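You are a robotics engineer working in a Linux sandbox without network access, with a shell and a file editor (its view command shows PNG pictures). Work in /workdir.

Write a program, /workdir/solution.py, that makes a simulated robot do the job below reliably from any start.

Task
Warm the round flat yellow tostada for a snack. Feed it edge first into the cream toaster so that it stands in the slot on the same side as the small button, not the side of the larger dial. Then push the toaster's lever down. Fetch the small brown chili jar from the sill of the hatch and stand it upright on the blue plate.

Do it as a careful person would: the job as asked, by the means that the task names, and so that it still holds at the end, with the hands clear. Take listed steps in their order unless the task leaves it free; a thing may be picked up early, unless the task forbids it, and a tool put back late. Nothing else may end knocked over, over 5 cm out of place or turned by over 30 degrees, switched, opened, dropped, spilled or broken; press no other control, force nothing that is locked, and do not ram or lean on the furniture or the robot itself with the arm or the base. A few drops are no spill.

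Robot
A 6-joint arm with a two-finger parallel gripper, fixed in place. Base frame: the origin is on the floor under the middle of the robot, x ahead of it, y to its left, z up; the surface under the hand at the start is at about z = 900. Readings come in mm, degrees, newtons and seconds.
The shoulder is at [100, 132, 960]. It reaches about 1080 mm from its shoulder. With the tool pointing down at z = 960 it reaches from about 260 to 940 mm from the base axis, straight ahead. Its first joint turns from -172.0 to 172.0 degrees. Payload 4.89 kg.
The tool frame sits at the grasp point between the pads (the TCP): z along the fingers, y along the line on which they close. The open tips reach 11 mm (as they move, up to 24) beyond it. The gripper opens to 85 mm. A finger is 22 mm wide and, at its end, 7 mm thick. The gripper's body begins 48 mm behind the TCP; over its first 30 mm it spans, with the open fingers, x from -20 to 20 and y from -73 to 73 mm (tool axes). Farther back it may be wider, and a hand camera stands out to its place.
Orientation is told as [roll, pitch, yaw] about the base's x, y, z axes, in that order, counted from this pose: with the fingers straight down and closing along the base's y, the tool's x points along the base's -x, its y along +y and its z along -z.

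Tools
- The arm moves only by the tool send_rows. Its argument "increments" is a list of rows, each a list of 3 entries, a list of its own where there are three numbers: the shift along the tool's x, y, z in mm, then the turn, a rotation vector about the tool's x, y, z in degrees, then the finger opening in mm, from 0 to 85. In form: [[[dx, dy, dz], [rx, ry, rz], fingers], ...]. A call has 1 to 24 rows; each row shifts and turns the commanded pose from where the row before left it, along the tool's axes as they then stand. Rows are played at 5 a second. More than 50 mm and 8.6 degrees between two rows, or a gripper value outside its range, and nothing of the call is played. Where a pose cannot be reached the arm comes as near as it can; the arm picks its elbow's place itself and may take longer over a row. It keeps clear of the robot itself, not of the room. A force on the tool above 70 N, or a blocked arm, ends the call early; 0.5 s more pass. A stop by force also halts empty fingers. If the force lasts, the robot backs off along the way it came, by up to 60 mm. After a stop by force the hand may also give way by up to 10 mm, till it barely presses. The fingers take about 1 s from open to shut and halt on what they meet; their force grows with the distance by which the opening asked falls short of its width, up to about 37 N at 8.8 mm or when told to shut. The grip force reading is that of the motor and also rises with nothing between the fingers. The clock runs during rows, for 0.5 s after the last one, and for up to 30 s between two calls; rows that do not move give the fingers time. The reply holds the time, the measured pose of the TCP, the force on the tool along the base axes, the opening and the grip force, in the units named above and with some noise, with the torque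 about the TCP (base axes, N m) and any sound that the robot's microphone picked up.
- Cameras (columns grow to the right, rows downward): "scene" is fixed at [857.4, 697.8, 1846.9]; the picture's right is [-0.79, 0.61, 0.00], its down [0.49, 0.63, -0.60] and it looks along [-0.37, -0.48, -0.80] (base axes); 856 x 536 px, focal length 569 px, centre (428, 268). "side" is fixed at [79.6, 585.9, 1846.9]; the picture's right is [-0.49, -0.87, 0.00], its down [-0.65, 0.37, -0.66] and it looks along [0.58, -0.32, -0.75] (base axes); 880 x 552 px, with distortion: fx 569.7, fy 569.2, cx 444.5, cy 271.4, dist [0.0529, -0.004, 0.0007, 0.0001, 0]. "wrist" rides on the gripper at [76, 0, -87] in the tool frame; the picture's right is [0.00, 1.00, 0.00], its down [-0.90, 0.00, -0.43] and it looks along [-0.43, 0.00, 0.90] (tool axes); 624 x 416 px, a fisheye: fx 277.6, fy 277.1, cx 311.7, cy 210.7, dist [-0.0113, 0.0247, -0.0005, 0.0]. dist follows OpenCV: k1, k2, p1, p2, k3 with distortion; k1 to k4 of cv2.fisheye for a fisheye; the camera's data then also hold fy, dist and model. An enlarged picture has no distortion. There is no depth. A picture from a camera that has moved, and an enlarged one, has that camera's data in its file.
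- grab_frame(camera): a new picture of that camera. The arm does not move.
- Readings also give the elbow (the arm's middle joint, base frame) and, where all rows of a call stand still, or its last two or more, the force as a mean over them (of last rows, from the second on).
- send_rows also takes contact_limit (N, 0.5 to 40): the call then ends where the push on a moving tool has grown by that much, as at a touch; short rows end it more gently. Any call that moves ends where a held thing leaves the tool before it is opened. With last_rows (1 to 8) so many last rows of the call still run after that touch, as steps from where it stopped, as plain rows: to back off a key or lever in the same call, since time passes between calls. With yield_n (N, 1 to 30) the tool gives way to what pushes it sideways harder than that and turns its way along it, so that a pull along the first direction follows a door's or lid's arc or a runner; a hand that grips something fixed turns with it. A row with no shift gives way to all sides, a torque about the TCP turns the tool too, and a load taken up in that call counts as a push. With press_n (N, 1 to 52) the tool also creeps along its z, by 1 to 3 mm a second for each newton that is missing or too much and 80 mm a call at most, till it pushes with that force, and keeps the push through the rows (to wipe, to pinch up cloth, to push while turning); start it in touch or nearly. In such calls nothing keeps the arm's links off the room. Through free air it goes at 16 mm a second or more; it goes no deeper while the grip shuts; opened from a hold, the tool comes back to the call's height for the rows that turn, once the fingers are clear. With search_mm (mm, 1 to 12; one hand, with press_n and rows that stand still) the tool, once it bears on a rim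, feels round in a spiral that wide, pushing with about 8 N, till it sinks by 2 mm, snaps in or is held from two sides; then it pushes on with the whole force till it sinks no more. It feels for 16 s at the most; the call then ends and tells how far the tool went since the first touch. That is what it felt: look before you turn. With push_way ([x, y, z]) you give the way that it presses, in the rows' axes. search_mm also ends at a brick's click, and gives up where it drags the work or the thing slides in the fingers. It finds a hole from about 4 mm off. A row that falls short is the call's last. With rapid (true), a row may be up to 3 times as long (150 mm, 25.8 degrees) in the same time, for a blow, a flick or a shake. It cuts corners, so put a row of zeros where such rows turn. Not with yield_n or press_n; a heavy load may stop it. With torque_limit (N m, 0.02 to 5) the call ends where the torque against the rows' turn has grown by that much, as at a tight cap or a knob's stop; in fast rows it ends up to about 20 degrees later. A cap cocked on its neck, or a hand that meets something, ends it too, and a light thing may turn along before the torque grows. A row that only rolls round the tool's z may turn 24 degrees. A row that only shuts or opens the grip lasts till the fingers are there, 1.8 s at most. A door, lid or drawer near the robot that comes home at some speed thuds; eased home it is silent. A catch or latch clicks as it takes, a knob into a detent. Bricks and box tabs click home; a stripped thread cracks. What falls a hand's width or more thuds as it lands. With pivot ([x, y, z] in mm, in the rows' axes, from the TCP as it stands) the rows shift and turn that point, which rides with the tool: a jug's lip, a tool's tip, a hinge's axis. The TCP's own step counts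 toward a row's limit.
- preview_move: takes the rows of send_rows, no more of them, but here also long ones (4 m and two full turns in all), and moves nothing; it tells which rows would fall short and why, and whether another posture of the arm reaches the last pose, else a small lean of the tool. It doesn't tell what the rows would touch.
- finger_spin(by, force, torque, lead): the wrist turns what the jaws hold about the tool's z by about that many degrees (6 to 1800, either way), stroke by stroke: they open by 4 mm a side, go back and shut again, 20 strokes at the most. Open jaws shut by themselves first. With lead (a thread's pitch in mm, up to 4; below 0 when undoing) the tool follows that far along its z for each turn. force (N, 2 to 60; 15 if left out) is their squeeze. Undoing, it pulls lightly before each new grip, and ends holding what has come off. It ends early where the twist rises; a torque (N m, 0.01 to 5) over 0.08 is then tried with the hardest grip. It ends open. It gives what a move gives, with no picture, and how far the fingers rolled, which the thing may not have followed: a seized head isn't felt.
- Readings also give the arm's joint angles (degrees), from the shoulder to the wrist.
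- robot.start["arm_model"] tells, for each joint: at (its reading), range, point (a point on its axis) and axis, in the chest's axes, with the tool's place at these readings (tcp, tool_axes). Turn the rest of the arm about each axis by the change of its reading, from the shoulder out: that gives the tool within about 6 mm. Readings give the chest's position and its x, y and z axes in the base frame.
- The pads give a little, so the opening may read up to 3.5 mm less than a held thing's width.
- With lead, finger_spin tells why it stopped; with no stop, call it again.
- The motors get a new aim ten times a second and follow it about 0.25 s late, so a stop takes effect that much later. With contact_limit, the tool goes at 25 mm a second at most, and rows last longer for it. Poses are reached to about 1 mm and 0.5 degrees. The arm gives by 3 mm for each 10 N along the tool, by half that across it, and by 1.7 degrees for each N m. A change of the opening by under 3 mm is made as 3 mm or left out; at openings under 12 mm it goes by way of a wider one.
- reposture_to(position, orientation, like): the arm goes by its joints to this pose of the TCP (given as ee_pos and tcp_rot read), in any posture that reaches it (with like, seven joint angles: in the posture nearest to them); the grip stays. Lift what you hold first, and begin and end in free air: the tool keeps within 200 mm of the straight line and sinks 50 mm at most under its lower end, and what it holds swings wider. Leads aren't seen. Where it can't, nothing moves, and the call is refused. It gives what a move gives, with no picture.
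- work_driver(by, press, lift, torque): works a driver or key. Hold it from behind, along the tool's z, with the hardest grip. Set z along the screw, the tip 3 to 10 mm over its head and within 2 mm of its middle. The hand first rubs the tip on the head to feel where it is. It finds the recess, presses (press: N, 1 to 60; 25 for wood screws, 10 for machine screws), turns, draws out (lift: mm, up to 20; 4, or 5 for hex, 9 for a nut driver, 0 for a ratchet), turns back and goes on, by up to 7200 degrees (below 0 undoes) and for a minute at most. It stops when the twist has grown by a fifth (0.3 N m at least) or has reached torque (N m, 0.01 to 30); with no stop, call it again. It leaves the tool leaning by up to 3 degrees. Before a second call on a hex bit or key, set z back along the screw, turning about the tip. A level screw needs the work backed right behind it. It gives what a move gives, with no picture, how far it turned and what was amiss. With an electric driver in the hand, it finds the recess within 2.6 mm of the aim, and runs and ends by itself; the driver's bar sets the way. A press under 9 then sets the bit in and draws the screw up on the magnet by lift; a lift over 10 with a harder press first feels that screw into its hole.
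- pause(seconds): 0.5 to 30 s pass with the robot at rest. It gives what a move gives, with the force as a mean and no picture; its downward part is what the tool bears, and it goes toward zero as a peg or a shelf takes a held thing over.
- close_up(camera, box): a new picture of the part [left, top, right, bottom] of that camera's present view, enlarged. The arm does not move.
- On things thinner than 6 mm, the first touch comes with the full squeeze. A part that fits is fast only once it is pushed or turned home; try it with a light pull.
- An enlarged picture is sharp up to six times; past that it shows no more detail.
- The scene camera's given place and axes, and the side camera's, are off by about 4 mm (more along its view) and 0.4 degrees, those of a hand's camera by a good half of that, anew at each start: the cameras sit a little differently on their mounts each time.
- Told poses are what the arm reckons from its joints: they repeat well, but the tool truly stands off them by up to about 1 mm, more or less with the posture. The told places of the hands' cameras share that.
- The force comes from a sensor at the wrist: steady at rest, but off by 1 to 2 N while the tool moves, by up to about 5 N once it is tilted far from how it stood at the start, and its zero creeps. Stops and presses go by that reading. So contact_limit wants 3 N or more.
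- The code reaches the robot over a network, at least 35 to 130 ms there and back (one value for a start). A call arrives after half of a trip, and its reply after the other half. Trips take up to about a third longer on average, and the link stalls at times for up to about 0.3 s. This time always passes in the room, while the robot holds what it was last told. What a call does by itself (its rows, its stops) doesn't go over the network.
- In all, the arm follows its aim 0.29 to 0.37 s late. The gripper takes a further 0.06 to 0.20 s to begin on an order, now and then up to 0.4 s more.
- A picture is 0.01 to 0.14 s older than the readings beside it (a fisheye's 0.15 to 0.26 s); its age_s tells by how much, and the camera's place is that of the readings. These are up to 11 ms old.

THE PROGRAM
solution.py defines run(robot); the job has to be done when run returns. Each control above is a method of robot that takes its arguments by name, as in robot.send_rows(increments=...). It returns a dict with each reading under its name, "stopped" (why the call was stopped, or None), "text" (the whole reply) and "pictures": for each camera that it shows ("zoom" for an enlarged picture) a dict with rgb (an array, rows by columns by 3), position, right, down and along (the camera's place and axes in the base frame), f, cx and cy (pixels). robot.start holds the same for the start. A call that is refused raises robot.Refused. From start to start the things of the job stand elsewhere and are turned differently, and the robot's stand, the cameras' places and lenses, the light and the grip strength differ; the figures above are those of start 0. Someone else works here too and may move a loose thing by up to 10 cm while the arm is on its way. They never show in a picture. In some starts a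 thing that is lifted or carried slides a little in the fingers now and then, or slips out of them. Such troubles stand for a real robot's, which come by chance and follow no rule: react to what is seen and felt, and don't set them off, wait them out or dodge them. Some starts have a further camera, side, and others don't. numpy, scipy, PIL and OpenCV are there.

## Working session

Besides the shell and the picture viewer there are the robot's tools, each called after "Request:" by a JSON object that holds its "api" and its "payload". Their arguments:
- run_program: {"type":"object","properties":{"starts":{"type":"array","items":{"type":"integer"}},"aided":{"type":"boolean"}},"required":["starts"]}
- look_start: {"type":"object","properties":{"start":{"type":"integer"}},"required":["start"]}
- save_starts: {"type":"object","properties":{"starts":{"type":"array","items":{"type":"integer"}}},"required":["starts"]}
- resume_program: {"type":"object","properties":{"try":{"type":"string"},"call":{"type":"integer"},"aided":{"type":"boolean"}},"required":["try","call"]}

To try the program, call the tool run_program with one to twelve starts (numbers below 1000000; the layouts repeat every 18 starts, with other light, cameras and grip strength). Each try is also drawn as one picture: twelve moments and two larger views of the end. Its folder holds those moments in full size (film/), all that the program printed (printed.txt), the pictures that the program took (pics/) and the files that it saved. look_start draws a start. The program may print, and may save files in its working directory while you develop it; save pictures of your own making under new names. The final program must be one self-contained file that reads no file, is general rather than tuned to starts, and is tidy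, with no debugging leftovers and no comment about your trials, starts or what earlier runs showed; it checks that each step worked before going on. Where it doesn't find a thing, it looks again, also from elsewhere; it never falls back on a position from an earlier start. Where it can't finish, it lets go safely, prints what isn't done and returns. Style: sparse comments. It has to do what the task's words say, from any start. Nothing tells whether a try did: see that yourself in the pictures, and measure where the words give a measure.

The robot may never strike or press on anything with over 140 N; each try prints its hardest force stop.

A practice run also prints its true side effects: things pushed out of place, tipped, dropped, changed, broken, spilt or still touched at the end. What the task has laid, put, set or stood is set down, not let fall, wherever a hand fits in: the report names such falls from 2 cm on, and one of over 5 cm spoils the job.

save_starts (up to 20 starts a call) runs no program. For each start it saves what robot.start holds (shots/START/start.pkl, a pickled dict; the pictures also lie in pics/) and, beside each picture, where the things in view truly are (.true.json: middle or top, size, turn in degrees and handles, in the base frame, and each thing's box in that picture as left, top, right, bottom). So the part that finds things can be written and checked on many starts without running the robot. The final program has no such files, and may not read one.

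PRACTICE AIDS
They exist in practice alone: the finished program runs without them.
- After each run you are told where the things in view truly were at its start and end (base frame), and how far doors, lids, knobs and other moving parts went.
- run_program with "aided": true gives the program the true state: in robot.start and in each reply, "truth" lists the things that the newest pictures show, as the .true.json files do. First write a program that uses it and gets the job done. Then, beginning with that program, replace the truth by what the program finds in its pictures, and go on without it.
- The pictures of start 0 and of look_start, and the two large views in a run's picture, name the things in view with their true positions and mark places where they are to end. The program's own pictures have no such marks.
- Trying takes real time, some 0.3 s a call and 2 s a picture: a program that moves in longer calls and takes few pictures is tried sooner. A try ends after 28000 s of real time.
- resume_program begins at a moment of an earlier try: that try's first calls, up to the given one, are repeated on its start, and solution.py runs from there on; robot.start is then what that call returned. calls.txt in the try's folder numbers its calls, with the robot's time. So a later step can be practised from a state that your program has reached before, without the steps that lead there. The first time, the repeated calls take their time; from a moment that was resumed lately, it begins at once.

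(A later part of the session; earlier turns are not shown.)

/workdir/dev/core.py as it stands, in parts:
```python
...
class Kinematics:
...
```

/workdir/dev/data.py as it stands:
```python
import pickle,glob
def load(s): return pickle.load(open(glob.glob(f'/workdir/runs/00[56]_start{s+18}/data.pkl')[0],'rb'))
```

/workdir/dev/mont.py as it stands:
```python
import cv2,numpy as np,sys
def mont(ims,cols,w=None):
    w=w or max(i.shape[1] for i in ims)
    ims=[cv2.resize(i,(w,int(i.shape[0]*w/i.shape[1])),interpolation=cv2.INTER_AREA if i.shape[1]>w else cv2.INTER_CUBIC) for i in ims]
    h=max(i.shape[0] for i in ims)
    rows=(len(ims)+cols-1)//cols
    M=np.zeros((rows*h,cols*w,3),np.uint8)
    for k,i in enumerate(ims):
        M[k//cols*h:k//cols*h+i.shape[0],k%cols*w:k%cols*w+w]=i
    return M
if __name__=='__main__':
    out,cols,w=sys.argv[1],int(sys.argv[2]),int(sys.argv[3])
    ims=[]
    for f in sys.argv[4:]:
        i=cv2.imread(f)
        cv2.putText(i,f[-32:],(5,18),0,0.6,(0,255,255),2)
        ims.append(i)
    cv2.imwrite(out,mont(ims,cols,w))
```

```bash
cd /workdir; cat dev/see.py dev/t4.py dev/stereo.py
```

```text
def tones(rgb):
    return np.log(np.asarray(rgb, np.float32) + 10)


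def brightness(rgb):
    return tones(rgb).mean(-1)


def yellowness(rgb):
    t = tones(rgb)
    return 1.4 * t[..., 0] - t[..., 2]


def blueness(rgb):
    t = tones(rgb)
    return t[..., 2] - t[..., 0]


def grid(origin, a, b, a_values, b_values):
    return origin + a_values[:, None, None] * a + b_values[None, :, None] * b


def level_grid(centre, half, step):
    values = np.arange(-half, half + step / 2, step)
    return grid(centre, AHEAD, LEFT, values, values)


def summits(score, count, spacing):
    peaks = np.argwhere((score == ndimage.maximum_filter(score, spacing)) & (score > 0))
    return sorted(map(tuple, peaks), key=lambda p: -score[p])[:count]


def fit_rim(view, centre, radius, tint):
    angles = np.radians(np.arange(0, 360, 4))
    spokes = np.column_stack([np.cos(angles), np.sin(angles), 0 * angles])
    for slack in (14, 6):
        radii = radius + np.arange(-slack, slack, 0.5)
        profile = tint(view.sample(centre + spokes[:, None] * radii[:, None]))
        fall = -ndimage.gaussian_filter1d(profile, 2.5, axis=1, order=1, mode="nearest")
        rim = (centre + spokes * radii[fall.argmax(1), None])[fall.max(1) > 0.012, :2]
        if len(rim) < 30:
            return None
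        fit = optimize.least_squares(lambda x: np.linalg.norm(rim - x[:2], axis=1) - x[2],
                                     [*centre[:2], radius], loss="cauchy", f_scale=1.0)
        centre = at_height(fit.x, centre[2])
    share = np.sum(abs(fit.fun) < 1 + radius / 70) / len(angles)
    return (share, centre) if share > 0.55 and abs(fit.x[2] / radius - 1) < 0.06 else None


def find_disc(view, near, half, radius, tint):
    step = radius / 14
    points = level_grid(near, half + 1.4 * radius, step)
    shade = np.clip(tint(view.sample(points)), *np.percentile(tint(view.rgb), [50, 100]))
    r = np.hypot(*np.mgrid[-19:20, -19:20]) / 14
    inside, around = r < 0.93, (r > 1.07) & (r < 1.35)
    score = cv2.filter2D(shade.astype(np.float32), -1, inside / inside.sum() - around / around.sum())
    score[np.linalg.norm(points - near, axis=-1) > half] = 0
    fits = [fit_rim(view, points[p], radius, tint) for p in summits(score - 0.08, 6, 15)]
    fits = [f for f in fits if f]
    return max(fits, key=lambda f: f[0])[1] if fits else None


def spot_toaster(view, near, half):
    step = 5.0
    values = np.arange(-half, half, step)
    best = (0.0, None, None)
    for yaw in range(0, 180, 5):
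        axis = turn(UP, yaw) @ AHEAD
        points = grid(near, axis, np.cross(UP, axis), values, values)
        light = brightness(view.sample(points))

        def patch(length, width, along, across):
            mean = cv2.blur(light, (round(width / step), round(length / step)))
            return np.roll(mean, (-round(along / step), -round(across / step)), (0, 1))

        shell = [patch(55, 5, a, s * (COVER[1] + 9)) for s in (1, -1) for a in (-55, 0, 55)]
        shell += [patch(5, 65, s * (COVER[0] + 12), 0) for s in (1, -1)]
        slots = [patch(45, 15, a, s * SLOT_OFFSET) for s in (1, -1) for a in (-45, 0, 45)]
        score = (np.min(shell, 0) + np.mean(shell, 0) - np.max(slots, 0) - np.mean(slots, 0)) / 2
        k = np.unravel_index(score.argmax(), score.shape)
        if score[k] > best[0]:
            best = (score[k], points[k], axis)
    return best


def fit_cover(view, centre, axis):
    along, across = np.linspace(-0.9, 0.9, 40) * COVER[0], np.linspace(-0.85, 0.85, 24) * COVER[1]

    def mismatch(x, gap):
        a = turn(UP, x[2]) @ axis
        b = np.cross(UP, a)
        c = centre + x[0] * axis + x[1] * np.cross(UP, axis)
        total = 0
        for out, run, half, spread in ((a, b, COVER[0], across), (b, a, COVER[1], along)):
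            for s in (1, -1):
                t = tones(view.sample(grid(c, s * out, run, half + np.array([-gap, gap, gap + 4]), spread)))
                shell = np.median(t[2], axis=0)
                off = np.minimum(np.linalg.norm(t - shell, axis=-1), 0.8)
                total += off[1].mean() - off[0].mean()
        return total / 4

    starts = [(u, v, w) for u in range(-15, 16, 5) for v in range(-12, 13, 4) for w in (-5, 0, 5)]
    x = np.array(min(starts, key=lambda s: mismatch(s, 4.0)), float)
    for gap in (3.0, 1.5):
        fit = optimize.minimize(mismatch, x, (gap,), "Nelder-Mead",
                                options=dict(initial_simplex=x + gap * np.eye(4, 3), xatol=0.1, fatol=1e-3))
        x = fit.x
    return -fit.fun, centre + x[0] * axis + x[1] * np.cross(UP, axis), turn(UP, x[2]) @ axis


def dark_marks(view, origin, side, heights, half):
    points = grid(origin, UP, side, heights, np.arange(-half, half + 1.0))
    light = brightness(view.sample(points))
    labels, count = ndimage.label(light < np.percentile(light, 60) - 0.6)
    marks = [points[labels == k] for k in range(1, count + 1)]
    return sorted(((len(m), m.mean(0)) for m in marks), key=lambda m: -m[0])


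def find_edge(view, near, inward, span):
    offsets = np.arange(-span, span, 1.0)
    best = None
    for yaw in np.arange(-8, 8.1, 0.5):
        normal = turn(UP, yaw) @ inward
        points = grid(near, normal, np.cross(UP, normal), offsets, np.arange(-170, 171, 4.0))
        rgb = view.sample(points)
        rise = ndimage.gaussian_filter1d(tones(rgb)[..., 0], 1.5, axis=0, order=1)
        rise[ndimage.minimum_filter1d(rgb.max(-1), 9, axis=0) == 0] = 0
        score = np.median(rise, axis=1)
        if best is None or score.max() > best[0]:
            best = (score.max(), near + offsets[score.argmax()] * normal, normal)
    score, point, normal = best
    outside = (point - view.pos) @ normal
    if score < 0.08 or outside < 5:
        return None
    return point + normal * outside * WORKTOP_THICKNESS / (view.pos[2] - point[2]), normal
import sys,time,itertools; sys.path.insert(0,'/workdir/dev')
exec(open('dev/core.py').read()+open('dev/see.py').read())
from data import load
U = np.array([1, 1, 0]) / 2 ** .5
V = np.array([-1, 1, 0]) / 2 ** .5
def e(p,t): return '  None   ' if p is None else '%4.1f,%4.1f'%((p-t)@U,(p-t)@V)
def calibrate(views):
    sift=cv2.SIFT_create(1500,contrastThreshold=0.015)
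    F=[]
    for v in views:
        k,d=sift.detectAndCompute(cv2.cvtColor(v.rgb,cv2.COLOR_RGB2GRAY),None)
        F.append((v.rays([p.pt for p in k])@v.axes.T,d))
    pairs=[]
    for i,j in itertools.combinations(range(len(views)),2):
        m=np.array([(a.queryIdx,a.trainIdx) for a,b in cv2.BFMatcher().knnMatch(F[i][1],F[j][1],2) if a.distance<.75*b.distance]).reshape(-1,2)
        a,b=F[i][0][m[:,0]],F[j][0][m[:,1]]
        ok=np.linalg.norm(a-b,axis=1)>.02
        pairs.append((views[i],views[j],a[ok],b[ok]))
    def res(x):
        R=Rotation.from_rotvec(x[3:],degrees=True).as_matrix(); o=[]
        for v,w,a,b in pairs:
            t=unit(w.pos+x[:3]@w.axes-v.pos-x[:3]@v.axes)
            a,b=a@R.T@v.axes,b@R.T@w.axes
            o.append(np.cross(a,b)@t/np.sqrt(np.sum(np.cross(a,t)**2+np.cross(b,t)**2,1))*277)
        return np.concatenate(o)
    ok=abs(res(np.zeros(6)))<6
    x=np.zeros(6)
    for sc in (1.5,.4):
        f=optimize.least_squares(lambda x:np.r_[res(x)[ok],x/[8,8,10,.8,.8,.8]],x,loss='cauchy',f_scale=sc);x=f.x
    return x,ok.sum(),np.median(abs(f.fun))
def fix(pic,x):
    v=View(pic); v.pos=v.pos+x[:3]@v.axes; v.axes=Rotation.from_rotvec(x[3:],degrees=True).as_matrix().T@v.axes; return v
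for s in range(18):
    D=load(s);T=D['T'];L=at_height(T['toaster lever']['handles'][0],0); o=[]
    x,n,m=calibrate([View(D['start']['pictures']['wrist'])]+[View(D[n]) for n in ('s1','s2','top','front','edge','sill','st1')])
    o.append('%s %d %.2f'%(x.round(1),n,m))
    for n in ('s1','s2','edge'): o.append(e(find_disc(fix(D[n],x),np.array([600,0,905.]),500,58,yellowness),T['dry tostada']['centre']))
    sc,c,a=fit_cover(fix(D['top'],x),at_height(L+150*U,1090),U); o.append('| %.2f %s %.1f'%(sc,e(c,L+150*U),np.degrees(np.arctan2(a[1],a[0]))))
    r=find_edge(fix(D['edge'],x),at_height(T['dry tostada']['centre'],900),U,300)
    o.append('None' if r is None else '%.1f %.1f'%((r[0]-L)@U,np.degrees(np.arctan2(r[1][1],r[1][0]))))
    print(s,*o)
import sys,time; sys.path.insert(0,'/workdir/dev')
from core import *
from data import load
from mont import mont

def depth_map(ref, others, shrink=2, win=5):
    def prepare(view):
        im = np.log(cv2.resize(view.rgb.astype(np.float32), None, fx=1 / shrink, fy=1 / shrink, interpolation=cv2.INTER_AREA) + 12)
        grey = cv2.GaussianBlur(im.mean(2), (0, 0), 0.6)
        slope = np.dstack([cv2.Sobel(grey, -1, 1, 0), cv2.Sobel(grey, -1, 0, 1)])
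        size = np.linalg.norm(slope, axis=2, keepdims=True)
        K = np.array([[view.f[0], 0, view.c[0] + 0.5 - shrink / 2], [0, view.f[1], view.c[1] + 0.5 - shrink / 2], [0, 0, shrink]]) / shrink
        return np.dstack([slope / (size + 0.25), im[..., 0] - im[..., 2], grey * 0.7]).astype(np.float32), K, size[..., 0]
    own, K, size = prepare(ref)
    rest = [(v, *prepare(v)[:2]) for v in others]
    near = np.linspace(0, 1 / 140, 130)
    costs = []
    for w in near:
        each = []
        for v, im, Kv in rest:
            H = Kv @ (v.axes @ ref.axes.T + np.outer(v.axes @ (ref.pos - v.pos), [0, 0, w])) @ np.linalg.inv(K)
            seen = cv2.warpPerspective(im, H, own.shape[1::-1], flags=cv2.INTER_LINEAR | cv2.WARP_INVERSE_MAP, borderValue=(9, 9, 9, 9))
            each.append(cv2.blur(np.minimum(cv2.transform(cv2.absdiff(seen, own), np.ones((1, 4))), 0.9), (3, 3)))
        each = np.sort(each, 0)
        costs.append(each[:3].mean(0))
    cost = np.stack(costs, -1)
    total = np.zeros_like(cost)
    for c, t in ((cost, total), (cost[::-1], total[::-1]), (cost.swapaxes(0, 1), total.swapaxes(0, 1)), (cost.swapaxes(0, 1)[::-1], total.swapaxes(0, 1)[::-1])):
        run = np.zeros_like(c[0])
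        for i in range(len(c)):
            run = c[i] + np.minimum(np.minimum(run, ndimage.minimum_filter1d(run, 3) + 0.08), 1.0)
            run -= run.min(1, keepdims=True)
            t[i] += run
    k = total.argmin(-1)
    rows, cols = np.indices(k.shape)
    rays = np.dstack([cols, rows, np.ones_like(k)]) @ np.linalg.inv(K).T @ ref.axes
    return ref.pos + rays / np.maximum(near[k], 1e-5)[..., None], k, K

def cloud(views):
    maps = [depth_map(v, [o for o in views if o is not v]) for v in views]
    out = []
    for i, (P, k, _) in enumerate(maps):
        votes = 0
        for j, (Q, _, _) in enumerate(maps):
            if i != j:
                px = (views[j].project(P) / 2 - 0.25).astype(np.float32)
                other = cv2.remap(Q.astype(np.float32), px[..., 0], px[..., 1], cv2.INTER_NEAREST)
                votes = votes + (np.linalg.norm(other - P, axis=-1) < 10)
        out.append(P[votes >= 2])
    return np.vstack(out), maps

if __name__=='__main__':
    ims=[]
    for s in map(int,sys.argv[1:]):
        D=load(s); views=[View(D[f'st{i}z']) for i in range(5)]
        t=time.time(); P,maps=cloud(views); print(time.time()-t,len(P))
        np.save(f'/workdir/dev/cloud{s}.npy',P.astype(np.float32))
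        col=lambda z:cv2.applyColorMap(np.clip((z-1030)/310*255,0,255).astype(np.uint8),cv2.COLORMAP_TURBO)
        jar=np.array(D['T']['chili jar']['centre'])
        H=np.zeros((156,156)); ij=((P[:,:2]-jar[:2])/4+78).astype(int); ok=(ij>=0).all(1)&(ij<156).all(1)
        np.maximum.at(H,(155-ij[ok,0],155-ij[ok,1]),P[ok,2])
        im=cv2.resize(col(H),None,fx=3,fy=3,interpolation=cv2.INTER_NEAREST)
        f=lambda p:(int((78-(p[1]-jar[1])/4)*3),int((78-(p[0]-jar[0])/4)*3))
        for n,t in D['T'].items():
            if n in('chili jar','vinegar bottle','yellow tin'): cv2.circle(im,f(t['centre']),int(t['size'][0]/2*.75),(255,255,255),1)
            if 'block' in n: cv2.polylines(im,[cv2.boxPoints((f(t['centre']),(135*.75,90*.75),-45)).astype(int)],True,(255,255,255))
        ims+=[col(maps[0][0][...,2]),im]
    cv2.imwrite('/workdir/dev/t.png',mont(ims,4,440))
```

```bash
cd /workdir; cat dev/x2.py dev/x4.py dev/xh.py dev/plan0.py dev/plan1.py dev/data.py dev/truths.py
```

```text
def truth(robot, name, cam="wrist"):
    r = robot.grab_frame(camera=cam)
    for t in r["truth"]:
        if t["name"] == name: return t

def say(tag, arm, p=None):
    r = arm.reply
    print(tag, r["time_s"], r["stopped"], r["ee_pos"], "err", None if p is None else (arm.p - p).round(1), "F", r["force"], "T", r["torque"], "gap", r["finger_gap"], r["gripper_force"], arm.q,
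          [l for l in r["text"].split("\n") if l.split(":")[0] not in ("time_s","ee_pos","tcp_rot","force","torque","finger_gap","gripper_force","joint angles","elbow","chest position","chest axes","joints allow a turn about the tool's z of")])

def still(arm, n=2, **o):
    arm.note(arm.robot.send_rows(increments=[[[0,0,0],[0,0,0],arm.grip]]*n, **o))

def run(robot):
    arm = Arm(robot)
    T = {t["name"]: t for t in robot.start["truth"]}
    L = at_height(T["toaster lever"]["handles"][0], 0)
    c = np.array(T["dry tostada"]["centre"])
    R = frame(-UP + 0.25 * U, -U)
    arm.grip = 0
    a = R[:, 2]
    arm.swing(at_height(c, 1150) - 50 * U, R); say("hi", arm)
    p = at_height(c + 15 * U, 905 + 15) - 24 * a
    arm.line(p, R); say("pre", arm, p)
    still(arm); say("still", arm, p)
    still(arm); say("still", arm, p)
    arm.line(p - 25 * UP, R, step=2, contact_limit=3); say("touch", arm, p)
    still(arm); say("still", arm, p)
    goal = (L @ U - 277 + 17)
    d = goal - c @ U
    way = (R.T @ -UP).tolist()
    arm.line(arm.p + d * U, R, step=10, press_n=4, push_way=way); say("drag", arm)
    still(arm); say("still", arm)
    arm.line(arm.p + 100 * UP, R); say("up", arm)
    t = truth(robot, "dry tostada"); print(t, np.array(t["centre"]) @ U - goal)
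    c = at_height(t["centre"], 902.5)
    a = turn(UP, 12) @ U
    R = frame(a, np.cross(UP, a))
    print(arm.kin.inverse(c - 54 * a, R), arm.kin.inverse(c - 54 * a, frame(a, -np.cross(UP, a))))
    arm.grip = 30
    arm.swing(c - 130 * a + 100 * UP, R); say("side hi", arm)
    arm.line(c - 130 * a, R); still(arm); say("side", arm, c - 130 * a)
    robot.grab_frame(camera="wrist"); robot.grab_frame(camera="side")
    p = c - (28 + 24) * a
    arm.line(p, R, step=10, contact_limit=4); still(arm); say("in", arm, p)
    arm.line(p, R); still(arm); say("in", arm, p)
    robot.grab_frame(camera="wrist")
    arm.fingers(0); say("shut", arm, p)
    still(arm); say("shut", arm, p)
    print(truth(robot, "dry tostada"))
    arm.line(arm.p + 30 * UP, R, step=10); say("lift", arm)
    print(truth(robot, "dry tostada"))
    R2 = frame(-UP + np.tan(np.radians(22)) * U, -U if R[:, 0] @ V > 0 else U)
    for x in (U, -U):
        R3 = frame(R2[:, 2], x); q = arm.kin.inverse(L + W(145, 28, 1200), R3); print(q)
        if abs(q[5] - arm.q[5]) < 90: R2 = R3
    arm.swing(L + W(-150, 28, 1200), R2); say("vert", arm)
    print(truth(robot, "dry tostada")); robot.grab_frame(camera="side")
    p = L + W(145, 28, 1090 + 58 + 20) - 52 * R2[:, 2]
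    arm.line(p + 20 * UP, R2); arm.line(p, R2); still(arm); say("over", arm, p)
    print(truth(robot, "dry tostada")); robot.close_up(camera="wrist", box=[212, 100, 412, 400])
    arm.line(p - 95 * UP, R2, step=5, contact_limit=3); say("down", arm, p)
    still(arm); say("still", arm, p)
    print(truth(robot, "dry tostada"))
    arm.fingers(20); say("open", arm)
    arm.line(arm.p - 80 * R2[:, 2], R2); say("out", arm)
    print(truth(robot, "dry tostada"))
    R = frame(-UP + np.tan(np.radians(25)) * U, R2[:, 0])
    arm.grip = 0
    p = L + W(0, 0, 1090) - 24 * R[:, 2]
    arm.line(at_height(p, arm.p[2]), R); arm.line(p, R); still(arm); say("lever", arm, p)
    arm.line(p - 40 * UP, R, step=4, contact_limit=3); say("touch", arm, p)
    for i in range(9):
        ok = arm.line(arm.p - 10 * UP, R, step=4, contact_limit=30); still(arm); say("push", arm, p)
        if not ok or arm.force[2] > 25: break
    print(truth(robot, "toaster lever")); robot.grab_frame(camera="side")
    arm.line(p + 100 * UP - 40 * U, R); say("up", arm)
    print(robot.grab_frame(camera="wrist")["truth"])
    robot.pause(seconds=30)
    print(robot.grab_frame(camera="wrist")["truth"])
X = np.array([1., 0, 0]); Y = np.array([0, 1., 0])
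def plan_views(L, c, jar, base):
    out = unit(at_height(jar - base, 0)); side = np.cross(UP, out)
    r = min(np.linalg.norm((jar - base)[:2]) - 110, 730)
    eye = at_height(base + r * out, 1520)
    hint = turn(UP, -32) @ -out
    v = [("s1", np.array([380, 0, 1480.]), np.array([740, 0, 900.]), X),
         ("s2", np.array([520, 0, 1470.]), np.array([990, 0, 900.]), X),
         ("top", L + W(-50, 0, 1310), L + W(150, 0, 1090), U),
         ("front", L + W(-200, 0, 1200), L + W(30, 0, 980), U),
         ("edge", L + W(-400, (c - L) @ V - 40, 1230), L + W(-200, (c - L) @ V - 40, 900), U),
         ("sill", at_height(base + 640 * out, 1540), at_height(base + 800 * out, 1100), hint)]
    for i, (a, b) in enumerate([(0, 0), (0, 80), (-70, 50), (-70, -50), (0, -80)]):
        e = eye + a * out + b * side
        v.append((f"st{i}", e, e + 0.2 * out - UP, hint))
    return v

def run(robot):
    arm = Arm(robot)
    T = {t["name"]: t for t in robot.start["truth"]}
    L = at_height(T["toaster lever"]["handles"][0], 0)
    c = np.array(T["dry tostada"]["centre"]); jar = np.array(T["chili jar"]["centre"])
    D = {"start": robot.start}
    for name, eye, tgt, hint in plan_views(L, c, jar, arm.kin.base):
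        p, R = aim(eye, tgt, hint)
        if arm.kin.inverse(p, R) is None: print(name, "no"); continue
        if name == "sill": arm.swing(np.array([450, 50, 1400.]), TOOL_DOWN)
        arm.swing(p, R); still(arm, 1)
        r = robot.grab_frame(camera="wrist"); D[name] = r["pictures"]["wrist"]
        T.update({t["name"]: t for t in r["truth"]})
        if name[:2] == "st":
            r = robot.close_up(camera="wrist", box=[150, 20, 474, 290]); D[name + "z"] = r["pictures"]["zoom"]
            T.update({t["name"]: t for t in r["truth"]})
    D["T"] = T
    keep("data", D)

def truth(robot, name, cam="wrist"):
    r = robot.grab_frame(camera=cam)
    for t in r["truth"]:
        if t["name"] == name: return t

def say(tag, arm, p=None):
    r = arm.reply
    print(tag, r["time_s"], r["stopped"], r["ee_pos"], "err", None if p is None else (arm.p - p).round(1), "F", r["force"], "T", r["torque"], "gap", r["finger_gap"], r["gripper_force"], arm.q,
          [l for l in r["text"].split("\n") if l.split(":")[0] not in ("time_s","ee_pos","tcp_rot","force","torque","finger_gap","gripper_force","joint angles","elbow","chest position","chest axes","joints allow a turn about the tool's z of")])

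def still(arm, n=2, **o):
    arm.note(arm.robot.send_rows(increments=[[[0,0,0],[0,0,0],arm.grip]]*n, **o))

import sys,time; sys.path.insert(0,'/workdir/dev')
from core import *
from data import load
U = np.array([1, 1, 0]) / 2 ** .5
V = np.array([-1, 1, 0]) / 2 ** .5
def tip(gap): return np.interp(gap,[0,30,44,58,72,85],[23.5,23.3,22,19.5,16,11])
def balls(gap):
    t,h=tip(gap),gap/2
    def rod(a,b,r): 
        n=int(np.linalg.norm(np.subtract(a,b))/r*1.3)+2
        return [[*p,r] for p in np.linspace(a,b,n)]
    B=[]
    for s in (1,-1):
        for x in (-7.5,0,7.5): B+=rod((x,s*(h+3.7),t-3.7),(x,s*(h+3.7),t-12),4.2)
        for x in (-4.5,4.5): B+=rod((x,s*(h+7),t-13),(x,s*(h+8),t-40),7.5)
        for x in (-7,7): B+=rod((x,s*(h+26),t-50),(x,s*63,-82),7.5)
        B+=rod((0,s*(h+8),t-50),(0,s*26,-80),19)
    B+=rod((0,0,-70),(0,0,-90),22)+rod((0,0,-120),(0,0,-275),42)+rod((40,0,-120),(81,0,-100),22)+[[-42,0,-102,26]]
    return np.array(B)
def true_sdf(T):
    b=np.array(T['vinegar bottle']['centre']);t=np.array(T['yellow tin']['centre'])
    k=np.array(T['black wooden block']['centre']) if 'black wooden block' in T else b+[-104,146,0]
    def cyl(P,c,r,top):
        a=np.linalg.norm(P[...,:2]-c[:2],axis=-1)-r; z=P[...,2]-top
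        return np.hypot(np.maximum(a,0),np.maximum(z,0))+np.minimum(np.maximum(a,z),0)
    def f(P):
        d=np.stack([abs((P-k)@U)-45,abs((P-k)@V)-67.5,P[...,2]-1315],-1)
        box=np.linalg.norm(np.maximum(d,0),axis=-1)+np.minimum(d.max(-1),0)
        return np.min([cyl(P,b,30,1190),cyl(P,b,16,1220),cyl(P,t,45,1110),box,P[...,2]-1070+0*box],0)
    return f
if __name__=='__main__':
  B=balls(58)
  for s in range(18):
    D=load(s); T=D['T']; K=Kinematics(D['start']); f=true_sdf(T); jar=at_height(T['chili jar']['centre'],1133)
    out=unit(at_height(jar-K.base,0)); res=[]
    for tilt in range(0,86,5):
      for az in range(-90,91,5) if tilt else [0]:
        h=turn(UP,az)@out; z=np.sin(np.radians(tilt))*h-np.cos(np.radians(tilt))*UP
        for roll in range(0,360,10):
            beta=abs(np.degrees(np.arcsin(np.sin(np.radians(tilt))*np.sin(np.radians(roll)))))
            if beta>32: continue
            R=turn(z,roll)@frame(z,h); p=jar-10*z
            c=(f(p+B[:,:3]@R.T)-B[:,3]).min()
            if c<0: continue
            q=K.inverse(p,R)
            if q is None or q[2]<12: continue
            res.append((c,beta,tilt,az,roll,q[2]))
    res=np.array(res)
    print(s,*[ (m,res[res[:,1]<=m][res[res[:,1]<=m][:,0].argmax()].round().astype(int).tolist() if len(res) and (res[:,1]<=m).any() else None) for m in (.1,10,20,32)])
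from plan0 import *
B=balls(56); B[B[:,3]==42,3]=39.5
for s in (5,7,9,11,12,13,15,16):
    D=load(s); T=D['T']; K=Kinematics(D['start']); f=true_sdf(T); jar=at_height(T['chili jar']['centre'],1136)
    out=unit(at_height(jar-K.base,0))
    def ev(x):
        tilt,az,roll,dz,dx=x
        h=turn(UP,az)@out; z=np.sin(np.radians(tilt))*h-np.cos(np.radians(tilt))*UP
        R=turn(z,roll)@frame(z,h); p=jar-dz*z-dx*R[:,0]
        d=f(p+B[:,:3]@R.T)-B[:,3]
        return d.min(),abs(np.degrees(np.arcsin(R[2,1]))),K.inverse(p,R,2),B[d.argmin()]
    o=[]
    for bmax in (2,10,20):
        def cost(x):
            c,b,q,_=ev(x)
            return -c+3*max(b-bmax,0)+(100-x[0] if q is None else 3*max(7-q[2],0))
        r=optimize.differential_evolution(cost,[(0,90),(-90,90),(-90,270),(0,14),(-3,3)],seed=0,maxiter=60,popsize=20,polish=False)
        c,b,q,ball=ev(r.x); print(s,bmax,round(c,1),r.x.round(),None if q is None else q.round(),ball.round())
import pickle,glob
def load(s): return pickle.load(open(glob.glob(f'/workdir/runs/00[56]_start{s+18}/data.pkl')[0],'rb'))
import json,glob
def things(s):
    T={}
    for f in glob.glob(f'/workdir/shots/{s}/pics/*.true.json'):
        for t in json.load(open(f))['things']: T.setdefault(t['name'],{}).update(t)
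    return T
```

View /workdir/start0/pics/000_scene.png

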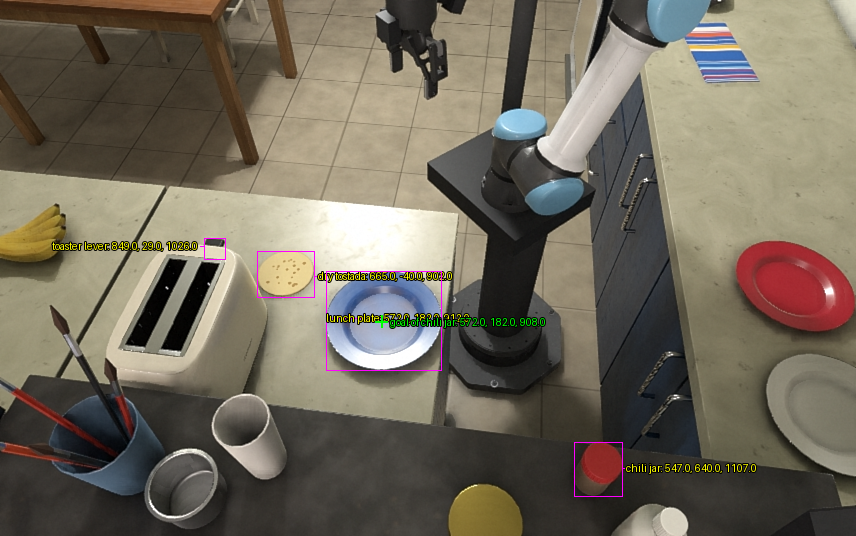

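```bash
cd /workdir; cat dev/mont.py; cat > /tmp/a.py <<'E'
import sys; sys.path.insert(0,'/workdir/dev')
from data import load; from mont import mont; import cv2
ims=[]
for s in (0,7):
    D=load(s)
    ims+=[D['start']['pictures']['wrist']['rgb']]+[D[n]['rgb'] for n in ('s1','top','front','edge','sill')]
cv2.imwrite('/workdir/dev/t.png',mont([i[...,::-1] for i in ims],3,560))
D=load(0); print(D['start'].keys()); print(D['T'].keys()); print(D['T']['chili jar'], D['T']['toaster lever']); print(D['start']['text'][:1500])
E
python /tmp/a.py
```

```text
import cv2,numpy as np,sys
def mont(ims,cols,w=None):
    w=w or max(i.shape[1] for i in ims)
    ims=[cv2.resize(i,(w,int(i.shape[0]*w/i.shape[1])),interpolation=cv2.INTER_AREA if i.shape[1]>w else cv2.INTER_CUBIC) for i in ims]
    h=max(i.shape[0] for i in ims)
    rows=(len(ims)+cols-1)//cols
    M=np.zeros((rows*h,cols*w,3),np.uint8)
    for k,i in enumerate(ims):
        M[k//cols*h:k//cols*h+i.shape[0],k%cols*w:k%cols*w+w]=i
    return M
if __name__=='__main__':
    out,cols,w=sys.argv[1],int(sys.argv[2]),int(sys.argv[3])
    ims=[]
    for f in sys.argv[4:]:
        i=cv2.imread(f)
        cv2.putText(i,f[-32:],(5,18),0,0.6,(0,255,255),2)
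        ims.append(i)
    cv2.imwrite(out,mont(ims,cols,w))
dict_keys(['stopped', 'text', 'time_s', 'ee_pos', 'tcp_rot', 'force', 'torque', 'finger_gap', 'gripper_force', 'joint angles', 'elbow', 'chest position', 'chest axes', 'truth', 'pictures', 'arm_model'])
dict_keys(['dry tostada', 'toaster lever', 'chili jar', 'lunch plate', 'left toaster slot', 'toaster', 'art brush', 'toaster cancel button', 'toaster browning dial', 'brush pot', 'plastic cup', 'small steel pot', 'vinegar bottle', 'black wooden block', 'yellow tin'])
{'name': 'chili jar', 'centre': [547.0, 640.0, 1107.0], 'size': [46.0, 46.0, 75.0], 'yaw': -81.0, 'tilt': 0, 'foot_top_z': [1070.0, 1145.0]} {'name': 'toaster lever', 'centre': [849.0, 29.0, 1026.0], 'handles': [[765.0, -55.0, 1063.0]], 'moves': 'slides', 'axis': [0.0, 0.0, -1.0], 'now': -0.0, 'shut_open': [0.0, 76.0]}
time_s: 0.0
ee_pos: [417.8, -134.3, 1288.0]
tcp_rot: [0.0, 0.0, 0.0]
force: [0.0, 0.0, 0.0]
torque: [0.0, 0.0, 0.0]
finger_gap: 85.2
gripper_force: 0.0
joint angles: [-41.1, -13.8, 0.0, 80.1, 66.4, 90.0, -41.1]
elbow: [-12.0, 72.1, 1373.1]
chest position: [-0.1, 0.1, 959.9]
chest axes: [[1.0, 0.0, 0.0], [0.0, 1.0, 0.0], [0.0, 0.0, 1.0]]
```

View /workdir/dev/t.png

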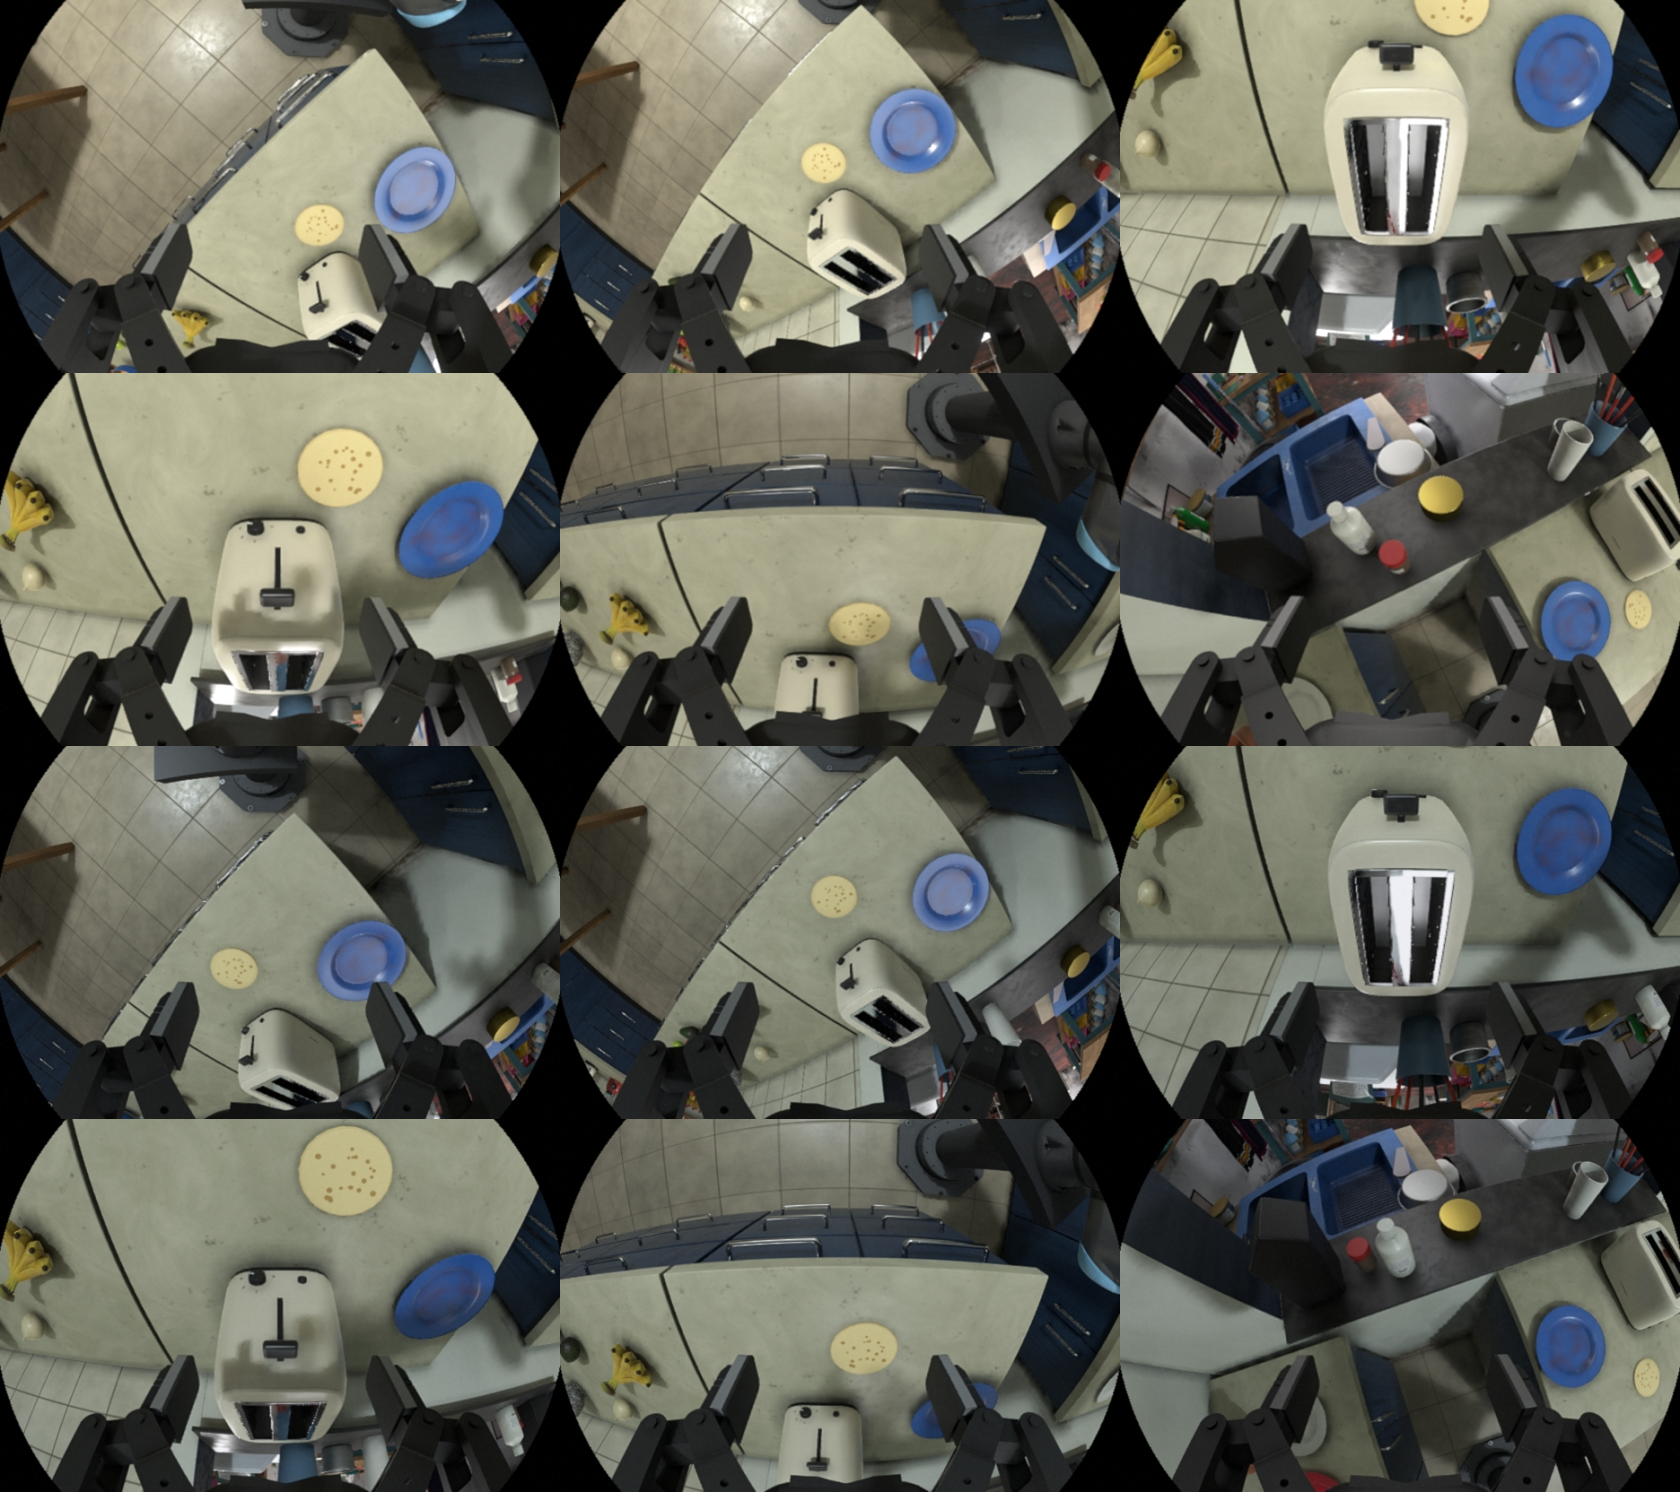

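```bash
cd /workdir; cat > /tmp/a.py <<'E'
import sys; sys.path.insert(0,'/workdir/dev')
from data import load; from core import *
U = np.array([1, 1, 0]) / 2 ** .5
V = np.array([-1, 1, 0]) / 2 ** .5
D=load(0); K=Kinematics(D['start']); print(K.points.round(),K.axes.round(2),K.tcp,K.upper,K.fore,K.offset,K.link,K.hand,K.zero,K.q0)
for s in range(18):
    D=load(s);T=D['T']; L=np.array(T['toaster lever']['handles'][0]);b=K.base
    f=lambda n,o=L:'%5.0f %5.0f'%((np.array(T[n]['centre'])-o)@U,(np.array(T[n]['centre'])-o)@V)
    j=np.array(T['chili jar']['centre'])
    print(s,'base %5.0f %5.0f'%((b-L)@U,(b-L)@V),'disc',f('dry tostada'),'plate',f('lunch plate'),'jar',f('chili jar'),'r %4.0f'%np.linalg.norm((j-b)[:2]),'bottle',f('vinegar bottle',j),'tin',f('yellow tin',j))
E
python /tmp/a.py; cat runs/004_start7/calls.txt | head -40; ls runs/004_start7
```

```text
[[  60.    0.  960.]
 [ 151.  104.  960.]
 [ -12.   72. 1373.]
 [ 259. -164. 1530.]
 [ 342.  -68. 1530.]
 [ 418. -134. 1430.]] [[ 0.    0.    1.  ]
 [ 0.66  0.75  0.  ]
 [ 0.66  0.75  0.  ]
 [-0.66 -0.75  0.  ]
 [-0.75  0.66 -0.  ]
 [ 0.    0.   -1.  ]] [ 417.7 -134.3 1287.8] 425.00436170818386 391.9506317565966 133.98331115017578 100.04976285407092 242.10753878946244 [ 0.00109029 -0.0004247   0.00715168  0.00241029  0.00376753 -0.00318027] [-41.11 -13.77  80.13  66.36  90.   -41.12]
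0 base  -460   538 disc   -60    81 plate    31   304 jar   337   646 r  804 bottle    82    49 tin    81  -136
1 base  -409   588 disc  -184   262 plate    61   263 jar   477   601 r  886 bottle  -108    39 tin   -59   -91
2 base  -509   538 disc  -116    13 plate    95   248 jar   340   626 r  854 bottle   -28    69 tin    78  -116
3 base  -460   538 disc  -215   -98 plate    76   286 jar   461   751 r  945 bottle  -148   -56 tin   -43  -241
4 base  -409   588 disc  -192    68 plate    22   317 jar   453   618 r  862 bottle   -84    47 tin   -35  -108
5 base  -460   538 disc  -159   -36 plate    71   297 jar   492   618 r  955 bottle  -124    -3 tin   -74  -108
6 base  -409   588 disc   -77    -6 plate   -15   276 jar   474   603 r  884 bottle  -106    -4 tin   -57   -93
7 base  -510   487 disc  -124    78 plate    74   308 jar   400   733 r  943 bottle   -33   -68 tin    18  -223
8 base  -460   538 disc   -78   -57 plate   -19   327 jar   320   477 r  782 bottle    49   156 tin    98    33
9 base  -460   538 disc  -117    32 plate    54   245 jar   479   655 r  946 bottle  -111   -56 tin   -62  -145
10 base  -460   538 disc   -94   -67 plate   -84   339 jar   470   672 r  939 bottle  -160    23 tin   -52  -162
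11 base  -509   538 disc  -182    38 plate    49   252 jar   465   612 r  977 bottle   -96    25 tin   -47  -103
12 base  -509   538 disc  -202   -28 plate    70   264 jar   457   600 r  969 bottle   -89    18 tin   -40   -91
13 base  -509   538 disc  -101   -94 plate   -62   286 jar   481   614 r  993 bottle  -112   -12 tin   -63  -104
14 base  -409   588 disc  -223    58 plate    55   272 jar   316   709 r  736 bottle    52  -112 tin   102  -199
15 base  -460   538 disc  -124   -51 plate    25   272 jar   337   709 r  814 bottle    31   -68 tin    81  -199
16 base  -509   538 disc  -139   -18 plate    84   315 jar   475   628 r  988 bottle  -107   -13 tin   -57  -118
17 base  -460   538 disc  -168   -19 plate    69   273 jar   414   611 r  877 bottle   -76    83 tin     4  -101
1 2.1 s send_rows
2 4.3 s send_rows
3 5.2 s send_rows
4 7.5 s send_rows
5 9.1 s send_rows
6 11.2 s send_rows
7 12.4 s send_rows
8 12.5 s grab_frame
9 13.5 s send_rows
10 14.4 s send_rows
11 16.8 s send_rows
12 18.3 s send_rows
13 20.4 s send_rows
14 21.5 s send_rows
15 21.6 s grab_frame
16 22.6 s send_rows
17 23.5 s send_rows
18 26.0 s send_rows
19 27.5 s send_rows
20 29.6 s send_rows
21 30.8 s send_rows
22 30.8 s grab_frame
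23 31.8 s send_rows
24 32.7 s send_rows
25 35.1 s send_rows
26 36.6 s send_rows
27 40.2 s send_rows
28 41.3 s send_rows
29 41.4 s grab_frame
30 42.3 s send_rows
31 43.2 s send_rows
32 45.7 s send_rows
33 47.3 s send_rows
34 49.4 s send_rows
35 50.5 s send_rows
36 50.6 s grab_frame
37 51.5 s send_rows
38 52.5 s send_rows
39 54.8 s send_rows
40 56.4 s send_rows
calls.txt
film
film.png
pics
printed.txt
solution.py
```

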